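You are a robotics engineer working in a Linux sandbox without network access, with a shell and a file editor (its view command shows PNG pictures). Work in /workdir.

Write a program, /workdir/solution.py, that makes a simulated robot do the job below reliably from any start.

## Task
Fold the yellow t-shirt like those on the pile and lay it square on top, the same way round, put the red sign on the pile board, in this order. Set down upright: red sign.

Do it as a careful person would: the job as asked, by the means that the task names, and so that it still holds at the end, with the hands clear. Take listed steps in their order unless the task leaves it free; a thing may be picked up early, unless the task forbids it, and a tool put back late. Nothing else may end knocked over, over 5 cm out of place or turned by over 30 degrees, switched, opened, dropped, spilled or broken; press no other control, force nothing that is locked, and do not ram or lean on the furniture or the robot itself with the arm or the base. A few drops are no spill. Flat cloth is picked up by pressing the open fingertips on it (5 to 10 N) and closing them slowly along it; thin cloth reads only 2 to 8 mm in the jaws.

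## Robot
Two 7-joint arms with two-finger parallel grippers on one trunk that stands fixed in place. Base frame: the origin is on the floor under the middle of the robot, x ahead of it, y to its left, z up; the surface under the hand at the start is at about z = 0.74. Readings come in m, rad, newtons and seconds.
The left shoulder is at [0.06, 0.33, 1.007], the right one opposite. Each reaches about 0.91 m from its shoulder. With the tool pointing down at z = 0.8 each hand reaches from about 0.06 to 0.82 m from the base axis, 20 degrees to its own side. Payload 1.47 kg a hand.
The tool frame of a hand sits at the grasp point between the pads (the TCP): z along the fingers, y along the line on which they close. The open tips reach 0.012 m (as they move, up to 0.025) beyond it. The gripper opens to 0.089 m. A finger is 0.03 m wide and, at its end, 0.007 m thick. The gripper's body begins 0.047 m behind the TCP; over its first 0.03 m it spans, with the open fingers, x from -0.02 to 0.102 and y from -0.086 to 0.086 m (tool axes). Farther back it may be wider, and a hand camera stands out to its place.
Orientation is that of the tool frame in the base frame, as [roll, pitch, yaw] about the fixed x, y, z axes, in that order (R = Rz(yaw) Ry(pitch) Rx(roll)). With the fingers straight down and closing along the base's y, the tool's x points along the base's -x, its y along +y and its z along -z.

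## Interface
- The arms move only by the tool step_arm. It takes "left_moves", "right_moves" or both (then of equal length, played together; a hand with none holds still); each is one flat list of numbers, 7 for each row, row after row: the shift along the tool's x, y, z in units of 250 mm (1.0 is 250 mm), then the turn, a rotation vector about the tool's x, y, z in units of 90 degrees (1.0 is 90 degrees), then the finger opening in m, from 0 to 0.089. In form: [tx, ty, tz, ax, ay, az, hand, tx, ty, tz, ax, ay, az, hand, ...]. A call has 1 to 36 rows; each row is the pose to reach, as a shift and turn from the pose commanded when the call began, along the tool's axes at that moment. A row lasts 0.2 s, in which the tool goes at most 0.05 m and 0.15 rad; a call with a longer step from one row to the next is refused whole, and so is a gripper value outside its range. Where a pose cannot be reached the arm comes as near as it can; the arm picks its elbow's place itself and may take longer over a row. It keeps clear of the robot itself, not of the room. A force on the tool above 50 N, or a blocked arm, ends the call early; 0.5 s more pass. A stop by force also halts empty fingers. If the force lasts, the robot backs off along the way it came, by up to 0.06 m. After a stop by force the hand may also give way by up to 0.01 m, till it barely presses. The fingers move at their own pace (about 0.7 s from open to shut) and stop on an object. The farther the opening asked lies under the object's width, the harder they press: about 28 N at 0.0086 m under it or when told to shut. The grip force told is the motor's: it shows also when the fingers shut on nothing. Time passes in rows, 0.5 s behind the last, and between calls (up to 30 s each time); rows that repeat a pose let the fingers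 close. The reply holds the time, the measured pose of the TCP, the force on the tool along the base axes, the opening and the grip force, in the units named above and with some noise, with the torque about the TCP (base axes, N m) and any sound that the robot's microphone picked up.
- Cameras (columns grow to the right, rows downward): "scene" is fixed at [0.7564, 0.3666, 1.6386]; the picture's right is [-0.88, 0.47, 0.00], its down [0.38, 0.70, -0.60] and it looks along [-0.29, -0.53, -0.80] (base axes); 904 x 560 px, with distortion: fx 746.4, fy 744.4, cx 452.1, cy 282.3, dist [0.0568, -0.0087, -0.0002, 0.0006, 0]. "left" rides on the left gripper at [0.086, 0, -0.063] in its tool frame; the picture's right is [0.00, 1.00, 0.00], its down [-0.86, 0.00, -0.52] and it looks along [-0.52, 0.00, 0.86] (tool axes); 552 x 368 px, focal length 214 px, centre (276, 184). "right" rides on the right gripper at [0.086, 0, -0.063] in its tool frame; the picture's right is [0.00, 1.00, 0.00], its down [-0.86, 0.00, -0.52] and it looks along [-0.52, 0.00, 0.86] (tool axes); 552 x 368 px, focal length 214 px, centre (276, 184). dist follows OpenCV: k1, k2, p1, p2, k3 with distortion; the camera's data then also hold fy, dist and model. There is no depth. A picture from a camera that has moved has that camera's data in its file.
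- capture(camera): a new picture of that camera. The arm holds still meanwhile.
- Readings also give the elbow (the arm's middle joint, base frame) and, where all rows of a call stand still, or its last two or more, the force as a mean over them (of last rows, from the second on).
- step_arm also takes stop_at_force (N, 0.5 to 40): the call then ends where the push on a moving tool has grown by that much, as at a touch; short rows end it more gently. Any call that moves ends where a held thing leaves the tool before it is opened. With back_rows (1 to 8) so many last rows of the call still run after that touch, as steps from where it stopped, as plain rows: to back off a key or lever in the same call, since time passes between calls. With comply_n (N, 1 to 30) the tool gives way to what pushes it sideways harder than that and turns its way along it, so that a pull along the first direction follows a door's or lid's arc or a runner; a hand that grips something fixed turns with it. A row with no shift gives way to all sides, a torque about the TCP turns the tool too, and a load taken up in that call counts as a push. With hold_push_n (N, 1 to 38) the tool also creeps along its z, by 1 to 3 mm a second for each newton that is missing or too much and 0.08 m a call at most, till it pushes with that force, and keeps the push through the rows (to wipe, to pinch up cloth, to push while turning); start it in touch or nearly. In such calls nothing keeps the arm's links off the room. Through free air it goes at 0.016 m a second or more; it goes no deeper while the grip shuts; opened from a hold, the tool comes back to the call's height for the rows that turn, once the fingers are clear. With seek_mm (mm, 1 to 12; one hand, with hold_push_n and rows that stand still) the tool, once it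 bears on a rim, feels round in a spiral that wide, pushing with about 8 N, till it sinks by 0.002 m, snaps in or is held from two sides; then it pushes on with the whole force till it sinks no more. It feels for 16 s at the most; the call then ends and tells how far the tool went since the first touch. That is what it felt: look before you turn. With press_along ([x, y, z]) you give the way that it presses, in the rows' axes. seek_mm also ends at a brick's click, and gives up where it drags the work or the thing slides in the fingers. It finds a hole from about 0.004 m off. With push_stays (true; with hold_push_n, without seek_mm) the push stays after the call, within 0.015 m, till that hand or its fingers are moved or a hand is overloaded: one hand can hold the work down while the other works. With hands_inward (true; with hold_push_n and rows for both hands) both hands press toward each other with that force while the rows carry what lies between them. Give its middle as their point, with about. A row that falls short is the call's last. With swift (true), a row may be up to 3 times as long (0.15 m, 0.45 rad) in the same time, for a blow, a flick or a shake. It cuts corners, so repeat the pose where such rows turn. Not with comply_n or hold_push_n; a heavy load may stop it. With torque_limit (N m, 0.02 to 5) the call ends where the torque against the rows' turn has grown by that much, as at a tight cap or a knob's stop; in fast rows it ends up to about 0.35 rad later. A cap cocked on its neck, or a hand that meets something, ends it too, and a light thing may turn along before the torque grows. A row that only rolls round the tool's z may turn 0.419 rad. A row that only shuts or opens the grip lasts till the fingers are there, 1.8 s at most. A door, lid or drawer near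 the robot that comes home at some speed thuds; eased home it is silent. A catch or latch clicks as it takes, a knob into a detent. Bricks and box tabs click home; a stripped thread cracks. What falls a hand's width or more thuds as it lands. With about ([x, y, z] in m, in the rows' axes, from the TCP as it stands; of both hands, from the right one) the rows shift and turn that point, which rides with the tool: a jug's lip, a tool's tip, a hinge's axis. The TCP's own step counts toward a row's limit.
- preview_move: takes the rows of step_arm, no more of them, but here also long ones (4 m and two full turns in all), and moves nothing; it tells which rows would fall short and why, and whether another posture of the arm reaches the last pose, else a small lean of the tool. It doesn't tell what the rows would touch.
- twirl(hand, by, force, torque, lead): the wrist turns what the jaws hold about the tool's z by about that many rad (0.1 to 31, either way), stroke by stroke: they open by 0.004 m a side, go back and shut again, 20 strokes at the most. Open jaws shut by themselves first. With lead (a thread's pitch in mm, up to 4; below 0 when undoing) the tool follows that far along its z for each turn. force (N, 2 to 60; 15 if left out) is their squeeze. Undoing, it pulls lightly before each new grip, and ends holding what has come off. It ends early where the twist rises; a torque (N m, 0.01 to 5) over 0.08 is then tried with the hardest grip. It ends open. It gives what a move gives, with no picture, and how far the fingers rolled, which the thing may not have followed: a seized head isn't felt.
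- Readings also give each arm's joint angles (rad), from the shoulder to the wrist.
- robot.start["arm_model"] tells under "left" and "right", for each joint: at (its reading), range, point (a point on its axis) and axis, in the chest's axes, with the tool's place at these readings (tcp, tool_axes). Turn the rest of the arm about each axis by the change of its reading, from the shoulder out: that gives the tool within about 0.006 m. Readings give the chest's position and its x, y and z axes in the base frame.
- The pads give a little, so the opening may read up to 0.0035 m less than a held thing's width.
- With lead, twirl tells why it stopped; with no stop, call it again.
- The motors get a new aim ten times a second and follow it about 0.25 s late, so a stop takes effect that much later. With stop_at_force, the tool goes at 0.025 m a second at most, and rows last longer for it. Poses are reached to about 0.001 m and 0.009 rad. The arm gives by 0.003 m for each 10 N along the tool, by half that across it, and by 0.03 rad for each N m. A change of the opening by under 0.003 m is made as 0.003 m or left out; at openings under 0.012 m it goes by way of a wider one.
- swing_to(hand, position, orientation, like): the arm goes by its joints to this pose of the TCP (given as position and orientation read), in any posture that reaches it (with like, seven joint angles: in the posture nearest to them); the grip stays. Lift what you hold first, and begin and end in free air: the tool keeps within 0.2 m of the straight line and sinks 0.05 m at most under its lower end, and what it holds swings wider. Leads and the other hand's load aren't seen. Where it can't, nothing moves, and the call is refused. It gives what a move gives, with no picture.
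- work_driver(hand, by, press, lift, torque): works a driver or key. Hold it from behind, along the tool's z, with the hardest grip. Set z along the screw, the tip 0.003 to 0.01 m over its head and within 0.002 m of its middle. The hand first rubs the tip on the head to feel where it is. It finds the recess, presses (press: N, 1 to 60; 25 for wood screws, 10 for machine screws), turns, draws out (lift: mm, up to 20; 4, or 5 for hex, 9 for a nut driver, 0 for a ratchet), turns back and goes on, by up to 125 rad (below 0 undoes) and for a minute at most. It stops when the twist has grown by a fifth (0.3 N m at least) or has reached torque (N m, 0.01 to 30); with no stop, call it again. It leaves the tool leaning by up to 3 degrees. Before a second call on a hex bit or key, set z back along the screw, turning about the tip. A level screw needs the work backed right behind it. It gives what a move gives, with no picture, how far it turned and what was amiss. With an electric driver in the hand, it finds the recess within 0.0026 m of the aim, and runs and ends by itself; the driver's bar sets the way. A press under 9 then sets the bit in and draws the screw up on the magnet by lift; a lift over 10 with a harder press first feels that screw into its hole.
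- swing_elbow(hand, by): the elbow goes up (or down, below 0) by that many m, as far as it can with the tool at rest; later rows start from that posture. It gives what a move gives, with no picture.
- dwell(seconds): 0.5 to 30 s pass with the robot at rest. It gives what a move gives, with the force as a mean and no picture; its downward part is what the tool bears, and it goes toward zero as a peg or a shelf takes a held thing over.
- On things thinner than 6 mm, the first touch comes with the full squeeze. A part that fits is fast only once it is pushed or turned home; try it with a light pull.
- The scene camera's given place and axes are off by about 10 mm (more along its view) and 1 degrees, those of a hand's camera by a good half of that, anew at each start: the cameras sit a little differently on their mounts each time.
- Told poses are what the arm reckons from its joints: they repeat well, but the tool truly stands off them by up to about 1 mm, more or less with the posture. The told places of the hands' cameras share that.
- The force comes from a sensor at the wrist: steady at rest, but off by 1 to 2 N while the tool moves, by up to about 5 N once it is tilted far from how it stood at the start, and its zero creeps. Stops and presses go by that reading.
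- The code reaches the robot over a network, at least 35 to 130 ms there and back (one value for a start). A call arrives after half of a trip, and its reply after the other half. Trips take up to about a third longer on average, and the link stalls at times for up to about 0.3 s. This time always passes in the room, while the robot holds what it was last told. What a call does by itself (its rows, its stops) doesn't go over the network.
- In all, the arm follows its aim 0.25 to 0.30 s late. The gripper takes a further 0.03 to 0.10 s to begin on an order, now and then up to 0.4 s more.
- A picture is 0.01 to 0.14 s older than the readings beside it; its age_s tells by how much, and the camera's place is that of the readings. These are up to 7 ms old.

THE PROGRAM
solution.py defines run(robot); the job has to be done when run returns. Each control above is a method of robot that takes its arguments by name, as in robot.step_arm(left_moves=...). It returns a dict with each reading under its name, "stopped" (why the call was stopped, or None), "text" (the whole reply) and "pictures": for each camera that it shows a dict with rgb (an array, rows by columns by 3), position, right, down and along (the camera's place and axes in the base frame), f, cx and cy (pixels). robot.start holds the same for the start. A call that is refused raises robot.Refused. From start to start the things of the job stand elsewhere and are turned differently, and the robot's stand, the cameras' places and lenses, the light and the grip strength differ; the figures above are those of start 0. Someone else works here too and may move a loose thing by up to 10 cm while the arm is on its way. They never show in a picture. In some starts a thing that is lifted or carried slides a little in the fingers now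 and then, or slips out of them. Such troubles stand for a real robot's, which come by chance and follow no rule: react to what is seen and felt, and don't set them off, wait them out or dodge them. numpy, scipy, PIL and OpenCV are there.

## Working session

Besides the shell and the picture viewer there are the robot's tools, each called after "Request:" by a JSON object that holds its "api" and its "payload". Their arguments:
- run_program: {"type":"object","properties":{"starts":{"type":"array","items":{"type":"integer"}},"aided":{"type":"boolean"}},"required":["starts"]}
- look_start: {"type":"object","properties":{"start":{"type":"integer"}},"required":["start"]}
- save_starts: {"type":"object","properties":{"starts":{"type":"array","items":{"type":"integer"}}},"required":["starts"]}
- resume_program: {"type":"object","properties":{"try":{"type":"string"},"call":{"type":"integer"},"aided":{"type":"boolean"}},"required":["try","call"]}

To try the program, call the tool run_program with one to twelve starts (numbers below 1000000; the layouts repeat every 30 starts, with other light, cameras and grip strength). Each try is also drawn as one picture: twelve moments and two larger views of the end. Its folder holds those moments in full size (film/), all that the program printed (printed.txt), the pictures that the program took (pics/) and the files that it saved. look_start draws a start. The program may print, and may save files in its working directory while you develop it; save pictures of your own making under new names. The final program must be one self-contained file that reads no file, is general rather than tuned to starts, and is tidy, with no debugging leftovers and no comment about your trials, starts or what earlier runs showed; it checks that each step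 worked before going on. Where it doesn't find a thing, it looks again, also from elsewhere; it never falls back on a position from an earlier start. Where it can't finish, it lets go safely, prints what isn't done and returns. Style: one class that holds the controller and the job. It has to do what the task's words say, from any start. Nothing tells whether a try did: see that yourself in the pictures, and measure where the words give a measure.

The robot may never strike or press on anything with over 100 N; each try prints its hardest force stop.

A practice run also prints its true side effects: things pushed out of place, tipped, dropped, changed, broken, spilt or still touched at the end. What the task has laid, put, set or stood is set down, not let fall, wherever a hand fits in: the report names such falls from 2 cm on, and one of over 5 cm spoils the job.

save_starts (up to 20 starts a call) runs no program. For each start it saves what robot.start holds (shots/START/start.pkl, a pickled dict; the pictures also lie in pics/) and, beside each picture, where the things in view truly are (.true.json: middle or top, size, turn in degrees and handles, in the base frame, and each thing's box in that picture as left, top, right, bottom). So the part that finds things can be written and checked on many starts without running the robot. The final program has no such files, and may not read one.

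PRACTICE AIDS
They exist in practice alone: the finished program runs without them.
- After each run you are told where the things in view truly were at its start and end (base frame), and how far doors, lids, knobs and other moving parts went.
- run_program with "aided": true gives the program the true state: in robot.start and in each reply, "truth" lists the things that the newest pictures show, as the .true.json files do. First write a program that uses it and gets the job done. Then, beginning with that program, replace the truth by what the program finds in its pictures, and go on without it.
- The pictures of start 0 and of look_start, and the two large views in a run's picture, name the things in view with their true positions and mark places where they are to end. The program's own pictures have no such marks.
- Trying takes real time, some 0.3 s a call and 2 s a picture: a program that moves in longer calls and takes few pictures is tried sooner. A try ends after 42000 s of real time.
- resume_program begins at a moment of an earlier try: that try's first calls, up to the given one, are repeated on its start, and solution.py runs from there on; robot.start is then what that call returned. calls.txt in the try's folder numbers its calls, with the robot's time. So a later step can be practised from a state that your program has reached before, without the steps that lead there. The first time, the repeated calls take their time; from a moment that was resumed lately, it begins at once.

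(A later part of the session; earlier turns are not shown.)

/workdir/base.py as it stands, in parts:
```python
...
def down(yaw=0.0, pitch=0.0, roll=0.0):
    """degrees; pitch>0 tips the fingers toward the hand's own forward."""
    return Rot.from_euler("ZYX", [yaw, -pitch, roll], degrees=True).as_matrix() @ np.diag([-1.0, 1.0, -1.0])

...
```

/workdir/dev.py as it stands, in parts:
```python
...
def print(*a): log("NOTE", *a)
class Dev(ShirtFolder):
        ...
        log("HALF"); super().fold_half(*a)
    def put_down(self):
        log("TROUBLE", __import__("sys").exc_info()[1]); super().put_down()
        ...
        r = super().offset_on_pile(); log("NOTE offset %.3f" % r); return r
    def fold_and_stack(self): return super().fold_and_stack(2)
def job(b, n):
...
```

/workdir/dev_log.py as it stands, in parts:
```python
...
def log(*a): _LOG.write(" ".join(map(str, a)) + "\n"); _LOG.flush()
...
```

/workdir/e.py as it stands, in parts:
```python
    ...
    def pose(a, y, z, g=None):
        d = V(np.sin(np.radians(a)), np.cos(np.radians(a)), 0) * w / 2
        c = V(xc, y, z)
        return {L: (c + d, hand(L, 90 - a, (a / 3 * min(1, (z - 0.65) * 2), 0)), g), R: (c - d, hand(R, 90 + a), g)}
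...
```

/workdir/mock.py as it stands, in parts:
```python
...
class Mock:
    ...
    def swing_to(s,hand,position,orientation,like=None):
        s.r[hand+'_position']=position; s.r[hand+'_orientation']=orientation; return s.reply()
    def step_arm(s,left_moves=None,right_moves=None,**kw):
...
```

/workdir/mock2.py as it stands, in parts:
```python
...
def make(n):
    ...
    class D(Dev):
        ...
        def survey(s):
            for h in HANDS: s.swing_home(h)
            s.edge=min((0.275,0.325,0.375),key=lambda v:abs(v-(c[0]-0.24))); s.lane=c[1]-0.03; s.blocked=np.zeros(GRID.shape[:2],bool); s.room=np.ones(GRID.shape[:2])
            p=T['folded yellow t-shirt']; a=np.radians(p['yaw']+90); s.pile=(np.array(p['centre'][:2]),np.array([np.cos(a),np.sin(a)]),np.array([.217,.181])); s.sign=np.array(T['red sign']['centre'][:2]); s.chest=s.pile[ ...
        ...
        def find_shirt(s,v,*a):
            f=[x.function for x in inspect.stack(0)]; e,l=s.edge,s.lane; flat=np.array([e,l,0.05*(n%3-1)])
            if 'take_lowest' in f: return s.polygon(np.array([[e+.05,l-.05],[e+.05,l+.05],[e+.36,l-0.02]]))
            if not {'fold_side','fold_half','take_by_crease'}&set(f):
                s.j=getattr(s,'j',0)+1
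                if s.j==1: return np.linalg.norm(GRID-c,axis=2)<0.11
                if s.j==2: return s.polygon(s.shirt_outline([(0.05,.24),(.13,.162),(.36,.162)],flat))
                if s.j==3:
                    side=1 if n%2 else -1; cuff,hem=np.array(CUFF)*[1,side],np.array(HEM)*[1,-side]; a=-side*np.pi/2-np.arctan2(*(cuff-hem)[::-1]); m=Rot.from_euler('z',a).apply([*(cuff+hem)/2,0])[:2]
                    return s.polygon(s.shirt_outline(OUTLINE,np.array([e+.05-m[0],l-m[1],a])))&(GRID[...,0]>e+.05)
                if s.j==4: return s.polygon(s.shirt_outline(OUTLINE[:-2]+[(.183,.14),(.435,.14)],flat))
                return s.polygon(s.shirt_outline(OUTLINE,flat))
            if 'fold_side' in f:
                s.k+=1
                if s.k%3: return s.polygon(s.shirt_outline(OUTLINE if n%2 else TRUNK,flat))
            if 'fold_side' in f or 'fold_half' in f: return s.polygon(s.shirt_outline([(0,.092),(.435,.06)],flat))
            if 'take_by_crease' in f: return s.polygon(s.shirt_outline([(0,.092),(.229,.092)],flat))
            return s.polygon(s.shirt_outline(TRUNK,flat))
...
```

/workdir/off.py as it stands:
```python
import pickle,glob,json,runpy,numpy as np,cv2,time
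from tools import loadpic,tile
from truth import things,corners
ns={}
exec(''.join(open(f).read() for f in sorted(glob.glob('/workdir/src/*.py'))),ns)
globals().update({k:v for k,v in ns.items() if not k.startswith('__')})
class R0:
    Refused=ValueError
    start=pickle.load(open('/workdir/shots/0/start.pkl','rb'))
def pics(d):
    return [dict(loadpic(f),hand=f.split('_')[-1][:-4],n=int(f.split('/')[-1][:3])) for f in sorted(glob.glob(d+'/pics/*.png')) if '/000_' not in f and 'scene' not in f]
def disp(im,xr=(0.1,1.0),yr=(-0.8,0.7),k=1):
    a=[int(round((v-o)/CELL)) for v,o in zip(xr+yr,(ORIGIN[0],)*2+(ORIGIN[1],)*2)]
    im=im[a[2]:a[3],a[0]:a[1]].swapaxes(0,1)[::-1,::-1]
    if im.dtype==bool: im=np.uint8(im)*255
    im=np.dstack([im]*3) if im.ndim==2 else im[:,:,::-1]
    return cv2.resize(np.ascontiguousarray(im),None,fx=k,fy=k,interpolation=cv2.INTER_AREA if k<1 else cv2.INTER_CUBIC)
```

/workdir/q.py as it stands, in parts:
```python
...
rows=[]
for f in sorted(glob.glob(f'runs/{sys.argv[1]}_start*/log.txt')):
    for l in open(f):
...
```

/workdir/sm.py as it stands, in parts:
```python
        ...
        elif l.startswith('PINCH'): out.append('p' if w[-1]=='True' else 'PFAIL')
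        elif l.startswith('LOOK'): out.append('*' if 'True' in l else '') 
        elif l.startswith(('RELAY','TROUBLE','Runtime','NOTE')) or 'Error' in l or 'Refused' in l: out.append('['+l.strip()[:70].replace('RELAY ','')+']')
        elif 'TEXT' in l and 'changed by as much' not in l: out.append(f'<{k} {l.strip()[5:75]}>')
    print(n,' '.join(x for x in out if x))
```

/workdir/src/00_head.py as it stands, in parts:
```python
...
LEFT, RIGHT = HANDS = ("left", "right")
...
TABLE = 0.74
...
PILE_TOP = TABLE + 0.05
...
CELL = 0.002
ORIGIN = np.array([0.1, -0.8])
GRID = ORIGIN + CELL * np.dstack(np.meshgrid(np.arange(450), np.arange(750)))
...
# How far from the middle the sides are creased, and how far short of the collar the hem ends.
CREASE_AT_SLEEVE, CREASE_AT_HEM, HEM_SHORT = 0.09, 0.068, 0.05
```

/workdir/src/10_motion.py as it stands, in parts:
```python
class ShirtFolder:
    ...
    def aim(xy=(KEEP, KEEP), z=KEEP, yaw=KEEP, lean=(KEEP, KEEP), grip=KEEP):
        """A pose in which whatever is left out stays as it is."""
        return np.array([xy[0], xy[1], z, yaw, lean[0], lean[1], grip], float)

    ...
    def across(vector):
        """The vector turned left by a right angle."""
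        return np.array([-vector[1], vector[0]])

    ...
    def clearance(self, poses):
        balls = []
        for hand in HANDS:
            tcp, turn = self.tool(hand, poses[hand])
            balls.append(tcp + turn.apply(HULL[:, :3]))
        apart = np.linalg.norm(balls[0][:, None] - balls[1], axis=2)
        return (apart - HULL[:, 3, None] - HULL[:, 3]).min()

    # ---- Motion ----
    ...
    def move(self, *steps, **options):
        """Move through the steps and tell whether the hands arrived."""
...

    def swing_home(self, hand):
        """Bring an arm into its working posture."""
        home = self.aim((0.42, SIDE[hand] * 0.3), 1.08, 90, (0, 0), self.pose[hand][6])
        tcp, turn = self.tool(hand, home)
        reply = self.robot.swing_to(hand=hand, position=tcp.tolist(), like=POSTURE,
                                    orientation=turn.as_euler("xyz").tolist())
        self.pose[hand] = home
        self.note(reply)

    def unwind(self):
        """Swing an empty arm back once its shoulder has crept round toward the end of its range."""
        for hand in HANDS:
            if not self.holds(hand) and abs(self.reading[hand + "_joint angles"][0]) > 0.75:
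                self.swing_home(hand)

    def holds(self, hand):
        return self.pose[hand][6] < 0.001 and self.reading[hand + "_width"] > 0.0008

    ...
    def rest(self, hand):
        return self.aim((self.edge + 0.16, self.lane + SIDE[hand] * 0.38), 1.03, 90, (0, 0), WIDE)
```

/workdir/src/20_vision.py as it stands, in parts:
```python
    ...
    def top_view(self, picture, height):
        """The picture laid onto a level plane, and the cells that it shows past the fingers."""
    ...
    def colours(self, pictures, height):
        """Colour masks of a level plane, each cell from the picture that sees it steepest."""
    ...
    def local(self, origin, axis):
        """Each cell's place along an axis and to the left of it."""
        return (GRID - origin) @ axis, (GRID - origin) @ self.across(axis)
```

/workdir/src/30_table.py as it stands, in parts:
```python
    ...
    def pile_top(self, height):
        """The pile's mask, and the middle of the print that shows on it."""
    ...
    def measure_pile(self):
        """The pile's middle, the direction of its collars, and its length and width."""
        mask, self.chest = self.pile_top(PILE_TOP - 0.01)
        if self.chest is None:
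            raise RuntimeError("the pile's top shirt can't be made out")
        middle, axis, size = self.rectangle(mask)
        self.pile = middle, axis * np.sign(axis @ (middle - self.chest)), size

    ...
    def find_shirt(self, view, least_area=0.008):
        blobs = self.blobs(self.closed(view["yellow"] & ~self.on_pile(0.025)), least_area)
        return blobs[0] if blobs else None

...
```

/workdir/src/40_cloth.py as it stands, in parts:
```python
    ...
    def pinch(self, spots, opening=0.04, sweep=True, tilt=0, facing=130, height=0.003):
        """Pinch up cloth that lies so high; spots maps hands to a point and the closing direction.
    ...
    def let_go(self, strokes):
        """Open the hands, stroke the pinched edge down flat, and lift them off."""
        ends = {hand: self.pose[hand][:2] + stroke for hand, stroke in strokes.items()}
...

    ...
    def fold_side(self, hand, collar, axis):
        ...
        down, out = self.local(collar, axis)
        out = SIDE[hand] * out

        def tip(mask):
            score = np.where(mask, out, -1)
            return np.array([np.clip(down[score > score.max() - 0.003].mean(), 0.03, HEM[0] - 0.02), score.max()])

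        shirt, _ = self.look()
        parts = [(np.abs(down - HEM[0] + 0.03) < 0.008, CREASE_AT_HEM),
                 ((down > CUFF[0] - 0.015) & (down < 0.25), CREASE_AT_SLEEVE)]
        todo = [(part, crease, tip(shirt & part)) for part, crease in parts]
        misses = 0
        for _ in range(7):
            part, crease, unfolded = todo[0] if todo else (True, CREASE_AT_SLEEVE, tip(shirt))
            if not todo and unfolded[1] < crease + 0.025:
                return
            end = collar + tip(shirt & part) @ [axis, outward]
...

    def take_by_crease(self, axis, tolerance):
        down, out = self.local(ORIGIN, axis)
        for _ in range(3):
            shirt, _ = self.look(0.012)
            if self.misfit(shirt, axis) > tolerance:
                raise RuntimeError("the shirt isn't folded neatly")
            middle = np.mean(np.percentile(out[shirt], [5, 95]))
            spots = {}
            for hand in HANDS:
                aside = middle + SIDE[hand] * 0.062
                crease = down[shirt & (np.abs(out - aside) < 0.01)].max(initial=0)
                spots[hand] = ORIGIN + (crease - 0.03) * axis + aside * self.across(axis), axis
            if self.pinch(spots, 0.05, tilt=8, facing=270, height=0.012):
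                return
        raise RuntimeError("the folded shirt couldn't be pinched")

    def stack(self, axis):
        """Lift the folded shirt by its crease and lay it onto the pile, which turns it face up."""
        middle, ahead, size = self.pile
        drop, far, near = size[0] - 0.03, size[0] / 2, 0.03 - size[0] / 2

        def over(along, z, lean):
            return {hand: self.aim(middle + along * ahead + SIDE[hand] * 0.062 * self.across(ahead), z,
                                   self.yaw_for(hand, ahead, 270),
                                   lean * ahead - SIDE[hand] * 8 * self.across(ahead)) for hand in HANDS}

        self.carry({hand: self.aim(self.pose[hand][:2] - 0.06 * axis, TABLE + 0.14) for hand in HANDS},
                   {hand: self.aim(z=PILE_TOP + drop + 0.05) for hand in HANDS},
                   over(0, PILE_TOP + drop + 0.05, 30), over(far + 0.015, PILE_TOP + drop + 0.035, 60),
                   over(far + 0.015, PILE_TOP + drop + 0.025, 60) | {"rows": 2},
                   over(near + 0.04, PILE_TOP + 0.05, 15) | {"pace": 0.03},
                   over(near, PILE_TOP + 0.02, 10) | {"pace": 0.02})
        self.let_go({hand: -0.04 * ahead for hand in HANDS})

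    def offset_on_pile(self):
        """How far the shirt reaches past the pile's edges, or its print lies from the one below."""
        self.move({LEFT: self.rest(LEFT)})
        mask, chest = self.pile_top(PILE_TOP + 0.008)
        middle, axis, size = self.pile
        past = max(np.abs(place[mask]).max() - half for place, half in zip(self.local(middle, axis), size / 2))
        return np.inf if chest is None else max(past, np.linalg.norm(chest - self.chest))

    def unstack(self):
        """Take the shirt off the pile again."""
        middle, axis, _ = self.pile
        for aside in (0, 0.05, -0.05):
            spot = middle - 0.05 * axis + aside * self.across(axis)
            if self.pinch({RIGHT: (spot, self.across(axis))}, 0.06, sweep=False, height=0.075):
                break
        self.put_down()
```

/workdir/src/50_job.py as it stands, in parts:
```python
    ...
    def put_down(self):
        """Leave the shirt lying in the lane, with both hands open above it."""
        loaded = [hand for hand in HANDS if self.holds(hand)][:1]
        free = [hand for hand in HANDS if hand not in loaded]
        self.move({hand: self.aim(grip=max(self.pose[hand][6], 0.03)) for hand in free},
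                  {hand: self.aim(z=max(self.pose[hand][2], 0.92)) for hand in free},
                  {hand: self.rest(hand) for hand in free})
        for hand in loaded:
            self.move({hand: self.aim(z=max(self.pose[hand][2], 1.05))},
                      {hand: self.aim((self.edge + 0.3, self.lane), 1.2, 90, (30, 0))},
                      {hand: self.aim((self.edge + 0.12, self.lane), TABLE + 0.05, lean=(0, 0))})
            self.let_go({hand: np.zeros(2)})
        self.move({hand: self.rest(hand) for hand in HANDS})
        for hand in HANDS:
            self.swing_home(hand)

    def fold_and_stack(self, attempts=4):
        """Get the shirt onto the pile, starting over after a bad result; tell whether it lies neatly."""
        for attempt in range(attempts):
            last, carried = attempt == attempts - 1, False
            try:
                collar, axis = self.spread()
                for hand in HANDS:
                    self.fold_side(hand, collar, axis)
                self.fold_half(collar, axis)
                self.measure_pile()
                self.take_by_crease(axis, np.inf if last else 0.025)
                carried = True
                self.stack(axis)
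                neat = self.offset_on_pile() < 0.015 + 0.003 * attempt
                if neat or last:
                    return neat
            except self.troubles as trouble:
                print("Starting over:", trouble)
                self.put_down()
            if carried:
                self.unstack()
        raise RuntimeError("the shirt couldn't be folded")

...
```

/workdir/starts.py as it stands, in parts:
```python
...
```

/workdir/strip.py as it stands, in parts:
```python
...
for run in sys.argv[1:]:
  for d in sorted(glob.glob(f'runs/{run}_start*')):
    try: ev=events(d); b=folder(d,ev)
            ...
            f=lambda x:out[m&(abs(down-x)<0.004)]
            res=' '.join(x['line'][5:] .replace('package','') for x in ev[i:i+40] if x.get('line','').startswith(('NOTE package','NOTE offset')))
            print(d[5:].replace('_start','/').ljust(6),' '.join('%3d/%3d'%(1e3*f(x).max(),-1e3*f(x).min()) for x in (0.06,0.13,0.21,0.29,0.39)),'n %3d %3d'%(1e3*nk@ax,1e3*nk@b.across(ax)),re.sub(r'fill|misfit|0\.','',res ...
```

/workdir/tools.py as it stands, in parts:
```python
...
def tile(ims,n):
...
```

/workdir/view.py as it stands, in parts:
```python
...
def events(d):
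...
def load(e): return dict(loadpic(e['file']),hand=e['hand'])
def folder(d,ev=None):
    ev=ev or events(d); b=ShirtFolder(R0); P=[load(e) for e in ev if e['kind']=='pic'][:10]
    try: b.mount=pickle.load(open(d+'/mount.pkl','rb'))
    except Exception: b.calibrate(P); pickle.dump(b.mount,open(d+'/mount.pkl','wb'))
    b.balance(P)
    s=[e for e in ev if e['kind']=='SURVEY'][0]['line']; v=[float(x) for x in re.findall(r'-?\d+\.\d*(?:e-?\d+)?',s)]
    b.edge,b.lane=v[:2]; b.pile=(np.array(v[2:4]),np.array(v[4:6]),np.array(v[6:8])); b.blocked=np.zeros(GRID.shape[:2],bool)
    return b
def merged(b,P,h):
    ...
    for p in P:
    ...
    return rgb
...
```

View /workdir/v/a.png

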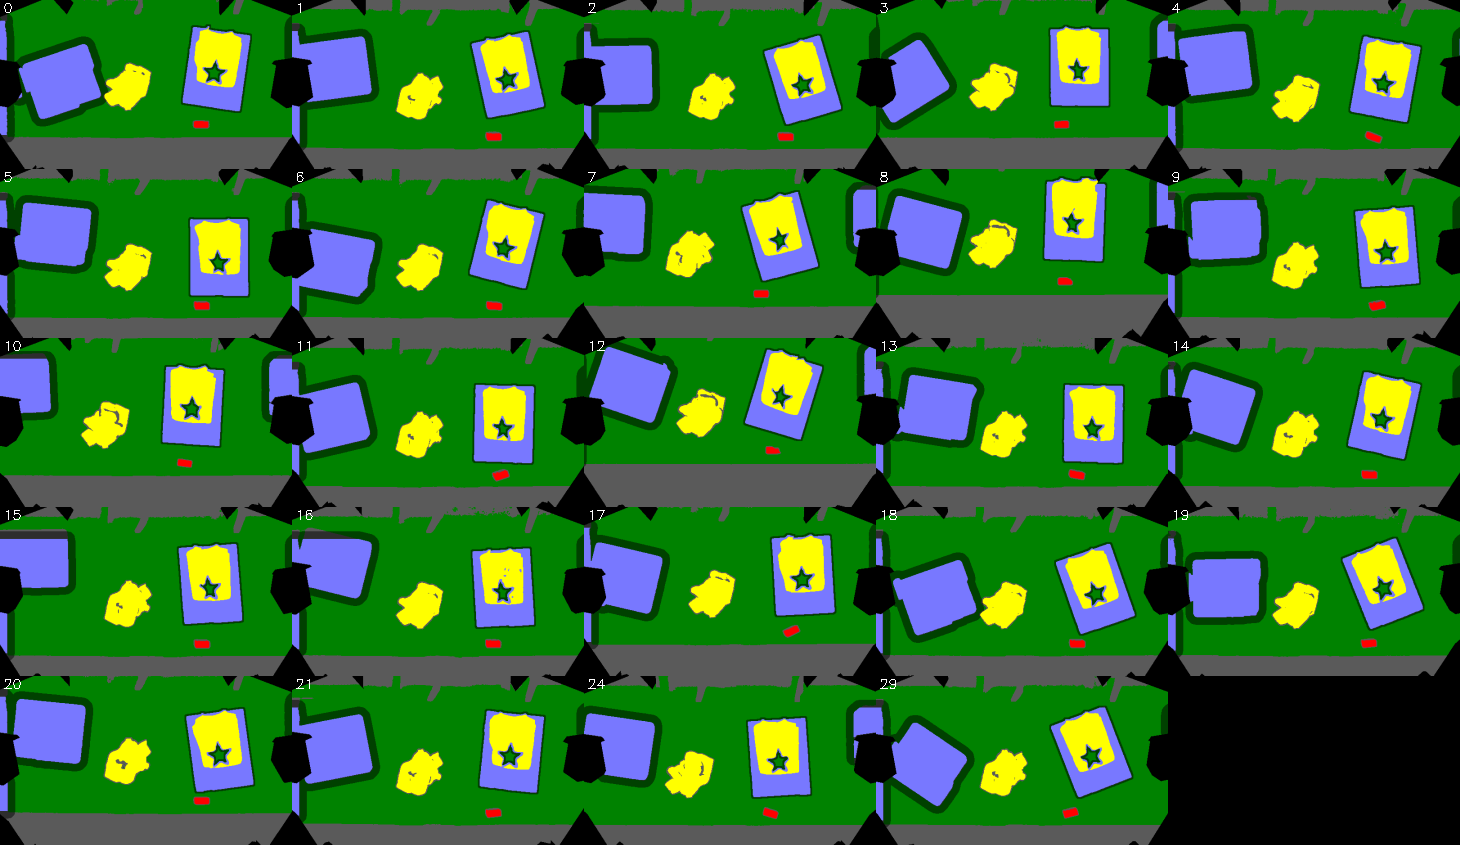

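```bash
cd /workdir && cat > piles.py <<'E'
"""piles.py RUN: every package and its result on the pile"""
from view import *
ims=[]; K=1.55
for d in sorted(glob.glob(f'runs/{sys.argv[1]}_start*')):
    try: ev=events(d); b=folder(d,ev)
    except Exception: continue
    for i,e in enumerate(ev):
        if e.get('line','').startswith('NOTE package'): pk=[x for x in ev[:i] if x['kind']=='pic'][-2:]; j=i; pl=e['line']
        if not e.get('line','').startswith('NOTE offset'): continue
        before=[x for x in ev[:j] if x['kind']=='pic'][-3]
        b.over_pile=lambda:load(before); b.measure_pile(); c=b.pile[0]
        p=[x for x in ev[:i] if x['kind']=='pic'][-1]; b.over_pile=lambda:load(p); mask,chest=b.pile_top(PILE_TOP+0.008)
        im=disp(b.top_view(load(p),0.80)[0],(c[0]-.15,c[0]+.16),(c[1]-.14,c[1]+.14),K)
        f=lambda q:np.int32([[(c[1]+.14-y)/CELL*K,(c[0]+.16-x)/CELL*K] for x,y in q])
        cv2.polylines(im,[f([c+s*b.pile[1]*b.pile[2][0]/2+t*b.across(b.pile[1])*b.pile[2][1]/2 for s,t in ((1,1),(1,-1),(-1,-1),(-1,1))])],True,(0,0,255),1)
        cv2.circle(im,tuple(map(int,f([b.chest])[0])),2,(0,0,255),-1)
        cv2.putText(im,d.split('start')[1]+' '+e['line'][12:],(3,12),0,0.45,(255,255,255),1)
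        m=b.find_shirt(b.colours([load(x) for x in pk],TABLE+0.012)); y=GRID[m][:,1].mean()
        ims.append(np.hstack([disp(merged(b,[load(x) for x in pk],TABLE+0.015),(b.edge-.03,b.edge+.28),(y-.12,y+.12),K)[:len(im)],im[:int(round(155*K))]]))
        al,asd=b.local(c,b.pile[1]); t=p['truth']; loc=lambda q:'(%d %d)'%(1e3*(np.array(q[:2])-c)@b.pile[1],1e3*(np.array(q[:2])-c)@b.across(b.pile[1]))
        s=chest-b.chest if chest is not None else np.zeros(2)
        print(d[5:],'star %d %d'%(1e3*s@b.pile[1],1e3*s@b.across(b.pile[1])),'past far %d near %d left %d right %d'%tuple(1e3*(np.array([al[mask].max(),-al[mask].min(),asd[mask].max(),-asd[mask].min()])-np.repeat(b.pile[2],2)/2)),*(['neck',loc(t[1]),'hem',loc(t[0][0]),loc(t[0][1]),'top',t[3]] if t else []))
cv2.imwrite('v/a.png',tile(ims,4))
E
python piles.py 012
```

```text
012_start10 star 31 -6 past far 6 near -1 left 0 right -1 neck (119 -4) hem (82 47) (64 -46) top 0.831
012_start10 star 13 14 past far 12 near 0 left 4 right -5 neck (110 17) hem (79 13) (91 -40) top 0.821
012_start13 star 22 6 past far 10 near -4 left 4 right 5 neck (116 18) hem (104 67) (81 -42) top 0.829
012_start13 star 5 5 past far 9 near -1 left 12 right 3 neck (105 -8) hem (115 49) (90 -26) top 0.824
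012_start15 star 4 -9 past far 0 near 7 left 18 right 4 neck (98 -1) hem (82 109) (95 -33) top 0.822
012_start17 star 7 7 past far 3 near 2 left 2 right -6 neck (93 22) hem (65 58) (81 -32) top 0.833
012_start20 star 20 5 past far 6 near 1 left 9 right 0 neck (108 6) hem (91 61) (50 -76) top 0.827
012_start4 star 22 8 past far 6 near 0 left 17 right -1 neck (116 20) hem (73 101) (79 -39) top 0.823
012_start4 star 5 -3 past far 5 near 9 left -6 right -5 neck (103 6) hem (82 15) (75 -27) top 0.822
012_start5 star 36 -13 past far 9 near 1 left 17 right 4 neck (120 -3) hem (52 105) (82 -47) top 0.828
012_start5 star 0 -5 past far -4 near 3 left -1 right -5 neck (96 2) hem (94 14) (94 -32) top 0.824
012_start6 star 29 -9 past far 11 near 1 left 21 right 5 neck (114 -23) hem (82 100) (63 -56) top 0.83
012_start8 star 22 13 past far 8 near 1 left 13 right -3 neck (112 27) hem (78 37) (82 -51) top 0.825
```

View /workdir/v/a.png

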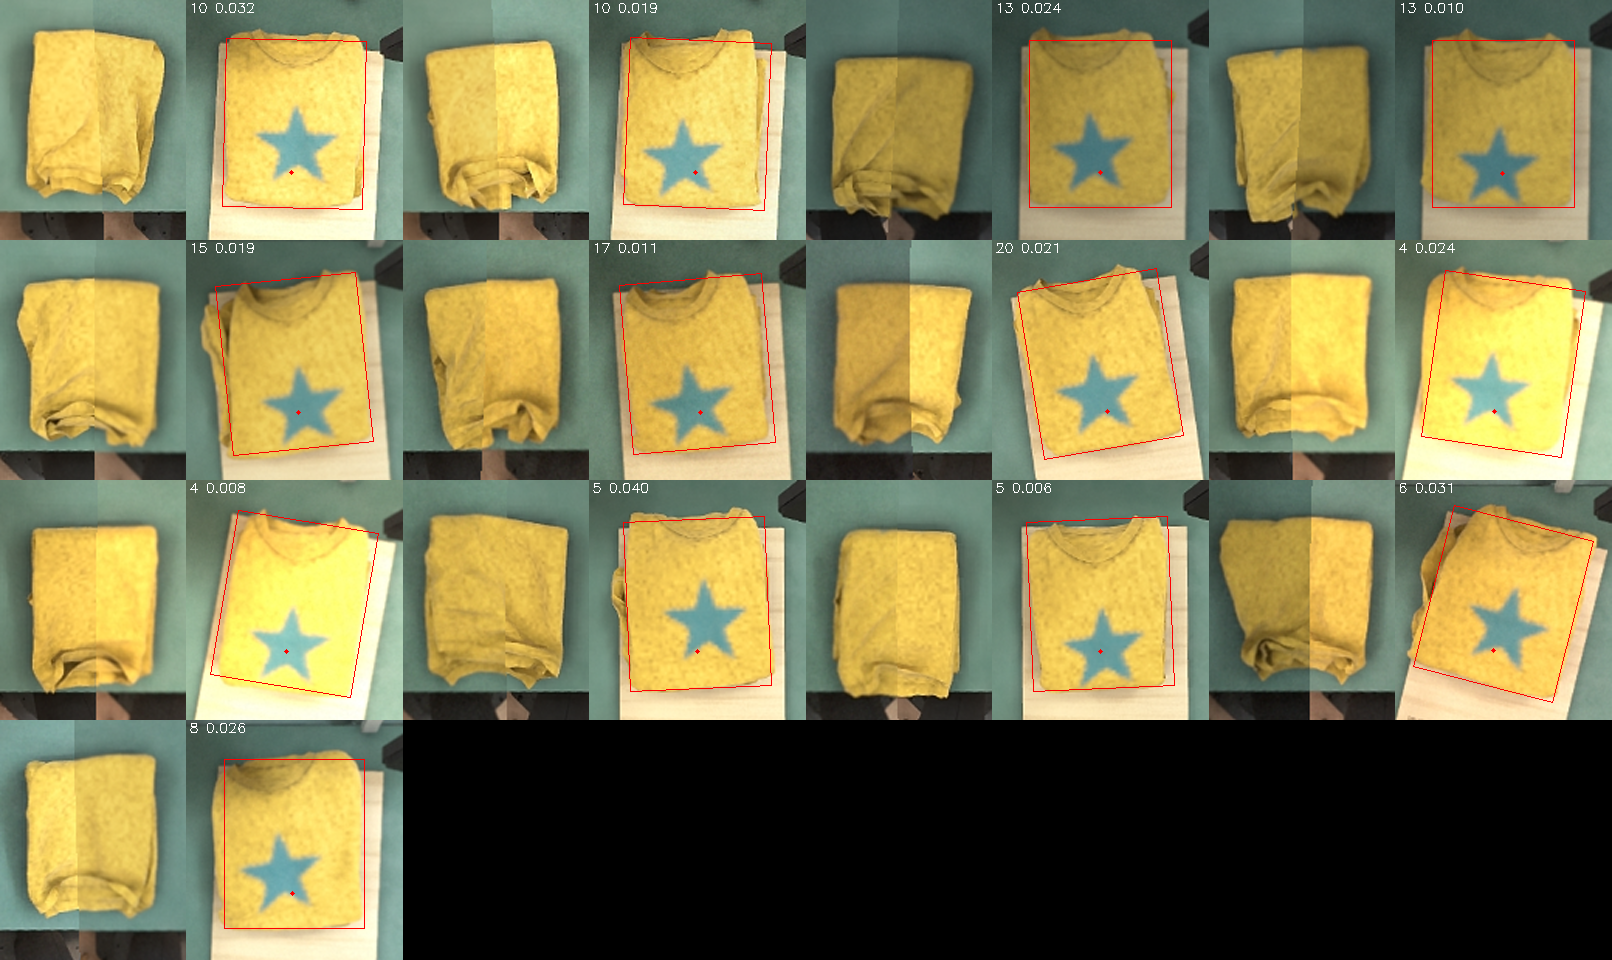

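```bash
cd /workdir && cat > a.py <<'E'
from view import *
for run in sys.argv[1:]:
 for d in sorted(glob.glob(f'runs/{run}_start*')):
    try: ev=events(d); b=folder(d,ev)
    except Exception: continue
    tag=False
    for i,e in enumerate(ev):
        L=e.get('line','')
        if e['kind']=='FIT': v=[float(x) for x in re.findall(r'-?\d+\.\d*',L)]; c,ax=np.array(v[:2]),np.array([np.cos(v[2]),np.sin(v[2])]); down,out=b.local(c,ax)
        if e['kind']=='HALF': tag=True
        dn=lambda q:1e3*(np.array(q[:2])-c)@ax
        if e['kind']=='LOOK' and tag:
            tag=False; P=[x for x in ev[:i] if x['kind']=='pic'][-2:]; m=b.find_shirt(b.colours([load(p) for p in P],TABLE+0.006)); t=P[-1]['truth']
            s1='edge %3d strip n %3d end %3d'%(dn([b.edge,c[1]]),dn(t[1]),1e3*down[m].max())
        if L.startswith('NOTE package'):
            P=[x for x in ev[:i] if x['kind']=='pic'][-2:]; j=i; m=b.find_shirt(b.colours([load(p) for p in P],TABLE+0.012)); t=P[-1]['truth']
            s2='| pack n %3d z%3d near %3d crease %3d hem %3d %3d top %d'%(dn(t[1]),1e3*(t[1][2]-TABLE),1e3*down[m].min(),1e3*np.median([down[m&(abs(out-out[m].mean()-y)<0.005)].max() for y in(-.06,0,.06)]),dn(t[0][0]),dn(t[0][1]),1e3*(t[3]-TABLE))
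        if L.startswith('NOTE offset'):
            before=[x for x in ev[:j] if x['kind']=='pic'][-3]; b.over_pile=lambda:load(before); b.measure_pile(); pc=b.pile[0]
            p=[x for x in ev[:i] if x['kind']=='pic'][-1]; b.over_pile=lambda:load(p); mask,chest=b.pile_top(PILE_TOP+0.008); t=p['truth']
            print(d[5:].replace('_start','/').ljust(6),s1,s2,'| star %3d neck %d z%d'%(1e3*(chest-b.chest)@b.pile[1],1e3*(np.array(t[1][:2])-pc)@b.pile[1],1e3*(t[1][2]-TABLE)))
E
python a.py 011 012
```

```text
011/0  edge  -3 strip n  21 end 442 | pack n  21 z  2 near  -9 crease 209 hem   2  59 top 41 | star  19 neck 107 z52
011/12 edge  -7 strip n  18 end 439 | pack n  18 z  2 near  10 crease 213 hem  11  38 top 46 | star   4 neck 97 z52
011/19 edge  -4 strip n  19 end 441 | pack n  18 z  2 near  -5 crease 212 hem   4  42 top 38 | star   7 neck 99 z52
011/2  edge -20 strip n  21 end 447 | pack n  20 z  2 near  13 crease 245 hem  82  67 top 60 | star  43 neck 128 z33
011/29 edge -14 strip n  18 end 440 | pack n  17 z  2 near  10 crease 214 hem  21  11 top 43 | star  12 neck 107 z52
011/3  edge -10 strip n  21 end 447 | pack n  23 z  2 near   6 crease 211 hem   8  33 top 43 | star   8 neck 98 z53
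011/7  edge  -1 strip n  29 end 440 | pack n  28 z  2 near -19 crease 202 hem -12   4 top 41 | star   6 neck 98 z55
012/10 edge  -6 strip n  22 end 442 | pack n  23 z  2 near  15 crease 224 hem  37  67 top 44 | star  31 neck 119 z47
012/10 edge  -3 strip n  19 end 443 | pack n  19 z  2 near   5 crease 214 hem   5  19 top 43 | star  13 neck 110 z53
012/13 edge  15 strip n  21 end 437 | pack n  21 z  2 near  13 crease 217 hem  14  29 top 45 | star  22 neck 116 z50
012/13 edge  -8 strip n  17 end 440 | pack n  16 z  2 near -18 crease 204 hem -16   2 top 39 | star   5 neck 105 z56
012/15 edge  -7 strip n  27 end 443 | pack n  27 z  2 near   6 crease 213 hem  22  10 top 50 | star   4 neck 98 z52
012/17 edge  -6 strip n  23 end 443 | pack n  23 z  2 near   4 crease 213 hem   3  10 top 50 | star   7 neck 93 z52
012/20 edge   0 strip n  29 end 449 | pack n  28 z  2 near  12 crease 217 hem  33  73 top 46 | star  20 neck 108 z52
012/4  edge  -6 strip n  24 end 442 | pack n  23 z  2 near  17 crease 224 hem  24  35 top 43 | star  22 neck 116 z51
012/4  edge  -3 strip n  24 end 445 | pack n  23 z  2 near  -2 crease 210 hem   6  19 top 44 | star   5 neck 103 z52
012/5  edge  -2 strip n  23 end 446 | pack n  22 z  2 near  11 crease 223 hem  72  35 top 52 | star  36 neck 120 z42
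012/5  edge  -4 strip n  26 end 440 | pack n  26 z  2 near -11 crease 203 hem  -3  -5 top 48 | star   0 neck 96 z57
012/6  edge  -4 strip n  24 end 444 | pack n  24 z  2 near  14 crease 219 hem  47  36 top 46 | star  29 neck 114 z52
012/8  edge  -7 strip n  27 end 443 | pack n  25 z  2 near  17 crease 219 hem  33  40 top 49 | star  22 neck 112 z51
```

```bash
cd /workdir && cat > hem.py <<'E'
from view import *
for run in sys.argv[1:]:
 for d in sorted(glob.glob(f'runs/{run}_start*')):
    try: ev=events(d); b=folder(d,ev)
    except Exception: continue
    tag=False
    for i,e in enumerate(ev):
        L=e.get('line','')
        if e['kind']=='FIT': v=[float(x) for x in re.findall(r'-?\d+\.\d*',L)]; c,ax=np.array(v[:2]),np.array([np.cos(v[2]),np.sin(v[2])])
        if e['kind']=='HALF': tag=True
        last=[x for x in ev[:i] if x['kind']=='pic'][-1:]; t=last[0]['truth'] if last else None
        f=lambda c,ax:' '.join('(%4d %4d z%2d)'%(1e3*(np.array(q[:2])-c)@ax,1e3*(np.array(q[:2])-c)@b.across(ax),1e3*(q[2]-TABLE)) for q in t[0][:2])
        if e['kind']=='LOOK' and tag: tag=False; s1=f(c,ax)
        if L.startswith('NOTE package'): s2=f(c,ax)
        if L.startswith('NOTE offset'): print(d[5:].replace('_start','/').ljust(6),s1,'|',s2,'|',f(b.pile[0],b.pile[1]))
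E
python hem.py 011 012; python view.py scene 012 c=6 k=0.4 15:140-165 4:135-165 5:135-165 6:395-425 10:150-170 13:130-160
```

```text
011/0  ( 416   34 z24) ( 398   -9 z14) | (   2   50 z 5) (  59  -20 z 6) | (  84   92 z20) (  92  -97 z38)
011/12 ( 418   24 z 9) ( 401  -33 z30) | (  11   45 z 9) (  38  -20 z 4) | (  45   76 z57) (  86  -67 z61)
011/19 ( 421   20 z10) ( 423    3 z20) | (   4   27 z 2) (  42  -14 z 4) | (  90   51 z56) (  89  -31 z60)
011/2  ( 431   13 z20) ( 425  -59 z10) | (  82   16 z25) (  67  -48 z21) | (  57   75 z62) (  34  -97 z41)
011/29 ( 424    3 z 9) ( 417  -26 z14) | (  21    8 z 5) (  11  -58 z10) | (  88   87 z55) (  87 -100 z35)
011/3  ( 423   28 z 9) ( 398   31 z30) | (   8   16 z 5) (  33    1 z 3) | (  90   29 z63) (  87   -8 z61)
011/7  ( 428   21 z12) ( 407  -19 z10) | ( -12   38 z-5) (   4  -49 z17) | ( 105   93 z52) (  86 -102 z29)
012/10 ( 421   17 z10) ( 388    0 z28) | (  37    5 z 9) (  67  -29 z10) | (  80   47 z55) (  64  -46 z63)
012/10 ( 433   10 z12) ( 410   21 z23) | (   5   -8 z 7) (  19  -21 z 5) | (  78   11 z72) (  90  -42 z56)
012/13 ( 431   24 z14) ( 417    9 z16) | (  14   14 z13) (  29  -16 z 4) | ( 102   66 z56) (  79  -43 z56)
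012/13 ( 423   29 z19) ( 412   11 z22) | ( -16   29 z 1) (   2  -12 z 2) | ( 114   48 z52) (  89  -27 z61)
012/15 ( 430   31 z15) ( 416   10 z19) | (  22   23 z 5) (  10  -23 z 2) | (  82  108 z46) (  95  -34 z59)
012/17 ( 434   40 z12) ( 414    9 z15) | (   3   25 z 5) (  10  -26 z 5) | (  65   57 z59) (  81  -33 z54)
012/20 ( 416   -6 z 9) ( 425   17 z23) | (  33   -7 z 9) (  73  -69 z12) | (  89   61 z53) (  50  -76 z65)
012/4  ( 421   28 z10) ( 422    8 z15) | (  24   32 z 5) (  35  -27 z 6) | (  73  101 z46) (  79  -39 z61)
012/4  ( 437   11 z10) ( 419   -4 z21) | (   6    0 z 2) (  19  -28 z10) | (  82   15 z58) (  74  -27 z66)
012/5  ( 398   13 z17) ( 421    3 z19) | (  72   29 z14) (  35  -16 z24) | (  46  106 z40) (  82  -45 z60)
012/5  ( 428  -14 z 9) ( 421   11 z21) | (  -3   -5 z 6) (  -5  -10 z 1) | (  92   17 z55) (  94  -29 z55)
012/6  ( 424   24 z 9) ( 411    4 z20) | (  47   30 z18) (  36  -41 z16) | (  81  101 z22) (  62  -56 z61)
012/8  ( 423    2 z11) ( 404   17 z24) | (  33   -5 z 4) (  40  -31 z 5) | (  77   38 z57) (  83  -50 z60)
```

```bash
cd /workdir && python - <<'E'
def sub(f,a,b):
    s=open(f).read(); assert s.count(a)==1,(f,a,s.count(a)); open(f,'w').write(s.replace(a,b))
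H,M,V,T,C,J=['src/'+x for x in ('00_head.py','10_motion.py','20_vision.py','30_table.py','40_cloth.py','50_job.py')]
sub(H,'0.09, 0.068, 0.05','0.09, {LEFT: 0.06, RIGHT: 0.069}, 0.032')
sub(C,'< 0.008, CREASE_AT_HEM),','< 0.008, CREASE_AT_HEM[hand]),')
sub(M,'''        """Swing an empty arm back once its shoulder has crept round toward the end of its range."""
        for hand in HANDS:
            if not self.holds(hand) and abs(self.reading[hand + "_joint angles"][0]) > 0.75:
                self.swing_home(hand)
''','''        """Swing an empty arm back once its shoulder has crept round toward the end of its range."""
        empty = [hand for hand in HANDS if not self.holds(hand)]
        for hand in empty:
            if abs(self.reading[hand + "_joint angles"][0]) > 0.75:
                self.move({other: self.rest(other) for other in empty})
                self.swing_home(hand)
''')
sub(C,'''    def take_by_crease(self, axis, tolerance):
        down, out = self.local(ORIGIN, axis)
''','''    def take_by_crease(self, collar, axis, tolerance):
        """Pinch the folded shirt at its crease, and give the length of its front."""
        down, out = self.local(collar, axis)
''')
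sub(C,'''                spots[hand] = ORIGIN + (crease - 0.03) * axis + aside * self.across(axis), axis
            if self.pinch(spots, 0.05, tilt=8, facing=270, height=0.012):
                return
''','''                spots[hand] = collar + (crease - 0.03) * axis + aside * self.across(axis), axis
            if self.pinch(spots, 0.05, tilt=8, facing=270, height=0.012):
                return np.clip(down[shirt & (np.abs(out - middle) < 0.01)].max() + 0.012, 0.21, 0.25)
''')
sub(C,'''    def stack(self, axis):''','''    def stack(self, axis, length):''')
sub(C,'''        middle, ahead, size = self.pile
        drop, far, near = size[0] - 0.03, size[0] / 2, 0.03 - size[0] / 2
''','''        middle, ahead, _ = self.pile
        drop, far, near = length - 0.03, length / 2, 0.03 - length / 2
''')
sub(C,'''        return np.inf if chest is None else max(past, np.linalg.norm(chest - self.chest))
''','''        if chest is None:
            return np.inf
        return max(past, 0.7 * abs((chest - self.chest) @ axis), abs((chest - self.chest) @ self.across(axis)))
''')
sub(C,'''        """Take the shirt off the pile again."""''','''        """Take the shirt off the pile again, and tell whether it came."""''')
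sub(C,'''height=0.075):
                break
        self.put_down()
''','''height=0.075):
                self.put_down()
                return True
        return False
''')
s=open(J).read(); a=s.index('        free = [hand'); b=s.index('        for hand in loaded:')
s=s[:a]+'''        for hand in HANDS:
            if hand not in loaded:
                self.move({hand: self.aim(grip=max(self.pose[hand][6], 0.03))},
                          {hand: self.aim(z=max(self.pose[hand][2], 0.92))}, {hand: self.rest(hand)})
        self.unwind()
'''+s[b:]
s=s.replace('''self.aim((self.edge + 0.12, self.lane), TABLE + 0.05, lean=(0, 0))})
            self.let_go({hand: np.zeros(2)})
        self.move({hand: self.rest(hand) for hand in HANDS})
        for hand in HANDS:
            self.swing_home(hand)
''','''self.aim((self.edge + 0.16, self.lane), TABLE + 0.05, lean=(0, 0))})
            self.let_go({hand: np.zeros(2)})
            self.move({hand: self.rest(hand)})
''').replace('(self.edge + 0.3, self.lane), 1.2, 90, (30, 0))','(self.edge + 0.34, self.lane), 1.2, 90, (30, 0))')
a=s.index('                self.take_by_crease('); b=s.index('        raise RuntimeError("the shirt couldn\'t be folded")')
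s=s[:a]+'''                length = self.take_by_crease(collar, axis, np.inf if last else 0.025)
                carried = True
                self.stack(axis, length)
                neat = self.offset_on_pile() < 0.015 + 0.002 * attempt
                if neat or last or not self.unstack():
                    return neat
            except self.troubles as trouble:
                print("Starting over:", trouble)
                dropped = carried and not any(map(self.holds, HANDS))
                self.put_down()
                if dropped:
                    self.unstack()
'''+s[b:]
open(J,'w').write(s)
sub('dev.py','super().fold_and_stack(2)','super().fold_and_stack(1)')
sub('dev.py','''    def put_down(self):''','''    def swing_home(self, hand):
        log("SWING", hand); super().swing_home(hand)
    def put_down(self):''')
sub('mock2.py',"s.room=np.ones(GRID.shape[:2])","s.room=np.ones(GRID.shape[:2])")
sub('mock2.py',"(e+.05-m[0]","(e+.05-m[0]") if 0 else None
s=open('mock2.py').read().replace('np.array([e+.05-m[0]','np.array([s.laid_at-m[0]').replace('(GRID[...,0]>e+.05)','(GRID[...,0]>s.laid_at)'); open('mock2.py','w').write(s)
s=open('mock.py').read().replace("s.r[hand+'_position']=position;","s.r[hand+'_joint angles']=like; s.r[hand+'_position']=position;"); open('mock.py','w').write(s)
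s=open('sm.py').read().replace("        elif l.startswith('LOOK')","        elif l.startswith('SWING') and k not in (0,'#1'): out.append('~'+w[1][0])\n        elif l.startswith('LOOK')").replace("print(n,' '.join(x for x in out if x))","print(n,' '.join(x for x in out if x).replace('[NOTE ','[').replace('(0.145, 0.02)','S').replace('(0.18, 0.016)','R').replace('[TROUBLE None]',''))"); open('sm.py','w').write(s)
E
sh build.sh; python mock2.py 0 1 2 3 8 10 12 13 19 24; cat src/50_job.py | head -50
```

```text
0 251 0.009 pinch/pinch/fold_half 0.638 carry/carry/stack 
1 253 0.009 pinch/pinch/fold_half 0.638 let_go/let_go/fold_over 
2 249 0.009 pinch/pinch/fold_half 0.637 carry/carry/stack 
3 256 0.009 pinch/pinch/fold_half 0.637 pinch/pinch/lay_by_shoulders 
8 253 0.009 pinch/pinch/fold_half 0.638 carry/carry/stretch 
10 250 0.009 pinch/pinch/fold_half 0.638 carry/carry/stack 
12 252 0.009 pinch/pinch/fold_half 0.638 pinch/pinch/fold_side 
13 253 0.009 pinch/pinch/fold_half 0.638 let_go/let_go/fold_over 
19 253 0.009 pinch/pinch/fold_half 0.637 let_go/let_go/stack 
24 249 0.009 pinch/pinch/fold_half 0.638 carry/carry/take_lowest 
set()

    # ---- The job ----

    def put_down(self):
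        """Leave the shirt lying in the lane, with both hands open above it."""
        loaded = [hand for hand in HANDS if self.holds(hand)][:1]
        for hand in HANDS:
            if hand not in loaded:
                self.move({hand: self.aim(grip=max(self.pose[hand][6], 0.03))},
                          {hand: self.aim(z=max(self.pose[hand][2], 0.92))}, {hand: self.rest(hand)})
        self.unwind()
        for hand in loaded:
            self.move({hand: self.aim(z=max(self.pose[hand][2], 1.05))},
                      {hand: self.aim((self.edge + 0.34, self.lane), 1.2, 90, (30, 0))},
                      {hand: self.aim((self.edge + 0.16, self.lane), TABLE + 0.05, lean=(0, 0))})
            self.let_go({hand: np.zeros(2)})
            self.move({hand: self.rest(hand)})

    def fold_and_stack(self, attempts=4):
        """Get the shirt onto the pile, starting over after a bad result; tell whether it lies neatly."""
        for attempt in range(attempts):
            last, carried = attempt == attempts - 1, False
            try:
                collar, axis = self.spread()
                for hand in HANDS:
                    self.fold_side(hand, collar, axis)
                self.fold_half(collar, axis)
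                self.measure_pile()
                length = self.take_by_crease(collar, axis, np.inf if last else 0.025)
                carried = True
                self.stack(axis, length)
                neat = self.offset_on_pile() < 0.015 + 0.002 * attempt
                if neat or last or not self.unstack():
                    return neat
            except self.troubles as trouble:
                print("Starting over:", trouble)
                dropped = carried and not any(map(self.holds, HANDS))
                self.put_down()
                if dropped:
                    self.unstack()
        raise RuntimeError("the shirt couldn't be folded")

    def do_job(self):
        undone = ["the shirt isn't folded neatly on the pile", "the sign isn't on the board"]
        try:
            self.survey()
            self.park_sign()
            if self.fold_and_stack():
                undone.pop(0)
            self.place_sign()
```

```bash
cd /workdir && ls && wc -l src/*.py dev.py solution.py && cat build.sh && cat dev.py
```

```text
a.py
b.py
base.py
build.sh
dev.py
dev_log.py
e.py
fin.py
flat.py
hem.py
kin.py
lib.py
mock.py
mock2.py
off.py
pf.py
pics
piles.py
q.py
runs
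shots
show.py
sm.py
solution.py
src
start0
starts.py
strip.py
tools.py
tr.py
truth.py
v
view.py
    41 src/00_head.py
   172 src/10_motion.py
   143 src/20_vision.py
   195 src/30_table.py
   352 src/40_cloth.py
    66 src/50_job.py
    41 dev.py
  1036 solution.py
  2046 total
cd /workdir; cat src/*.py dev_log.py starts.py dev.py > solution.py
import traceback, inspect
def print(*a): log("NOTE", *a)
class Dev(ShirtFolder):
    hang = False
    def let_go(self, strokes):
        if inspect.stack(0)[1].function in ("fold_over", "stack"): self.robot.capture(camera="scene")
        super().let_go(strokes)
    def carry(self, *steps, **k):
        if self.hang and inspect.stack(0)[1].function == "stack":
            super().carry(*steps[:3]); self.robot.capture(camera="scene"); steps = steps[3:]
        super().carry(*steps, **k)
    def survey(self):
        super().survey(); log("SURVEY", self.edge, self.lane, self.pile)
    def look(self, *a):
        r = super().look(*a); log("LOOK", "area", round(self.area(r[0]), 4), "star", r[1], "lane", round(self.lane, 3)); return r
    def pinch(self, spots, *a, **k):
        r = super().pinch(spots, *a, **k); log("PINCH", {h: np.round(np.r_[s], 3).tolist() for h, s in spots.items()}, r); return r
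    def fit_flat(self, shirt):
        self._flat = super().fit_flat(shirt); return self._flat
    def fit_diagonal(self, *a):
        r = super().fit_diagonal(*a); log("FIT", self._flat[0].round(3), round(self._flat[1], 3), round(r[1], 3)); return r
    def lay_by_shoulders(self, shirt, place, *a):
        log("RELAY", a); return super().lay_by_shoulders(shirt, place, *a)
    def fold_half(self, *a):
        log("HALF"); super().fold_half(*a)
    def swing_home(self, hand):
        log("SWING", hand); super().swing_home(hand)
    def put_down(self):
        log("TROUBLE", __import__("sys").exc_info()[1]); super().put_down()
    def misfit(self, shirt, axis):
        r = super().misfit(shirt, axis); size = np.array([np.ptp(p[shirt]) for p in self.local(ORIGIN, axis)])
        log("NOTE package", size.round(3), "fill %.2f misfit %.3f" % (self.area(shirt) / size.prod(), r)); return r
    def offset_on_pile(self):
        r = super().offset_on_pile(); log("NOTE offset %.3f" % r); return r
    def fold_and_stack(self): return super().fold_and_stack(1)
def job(b, n):
    b.do_job()
def run(robot):
    b = Dev(Spy(robot))
    try: job(b, STARTS.get(tuple(robot.start["left_position"][:2])))
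    except Exception: log(traceback.format_exc())
```

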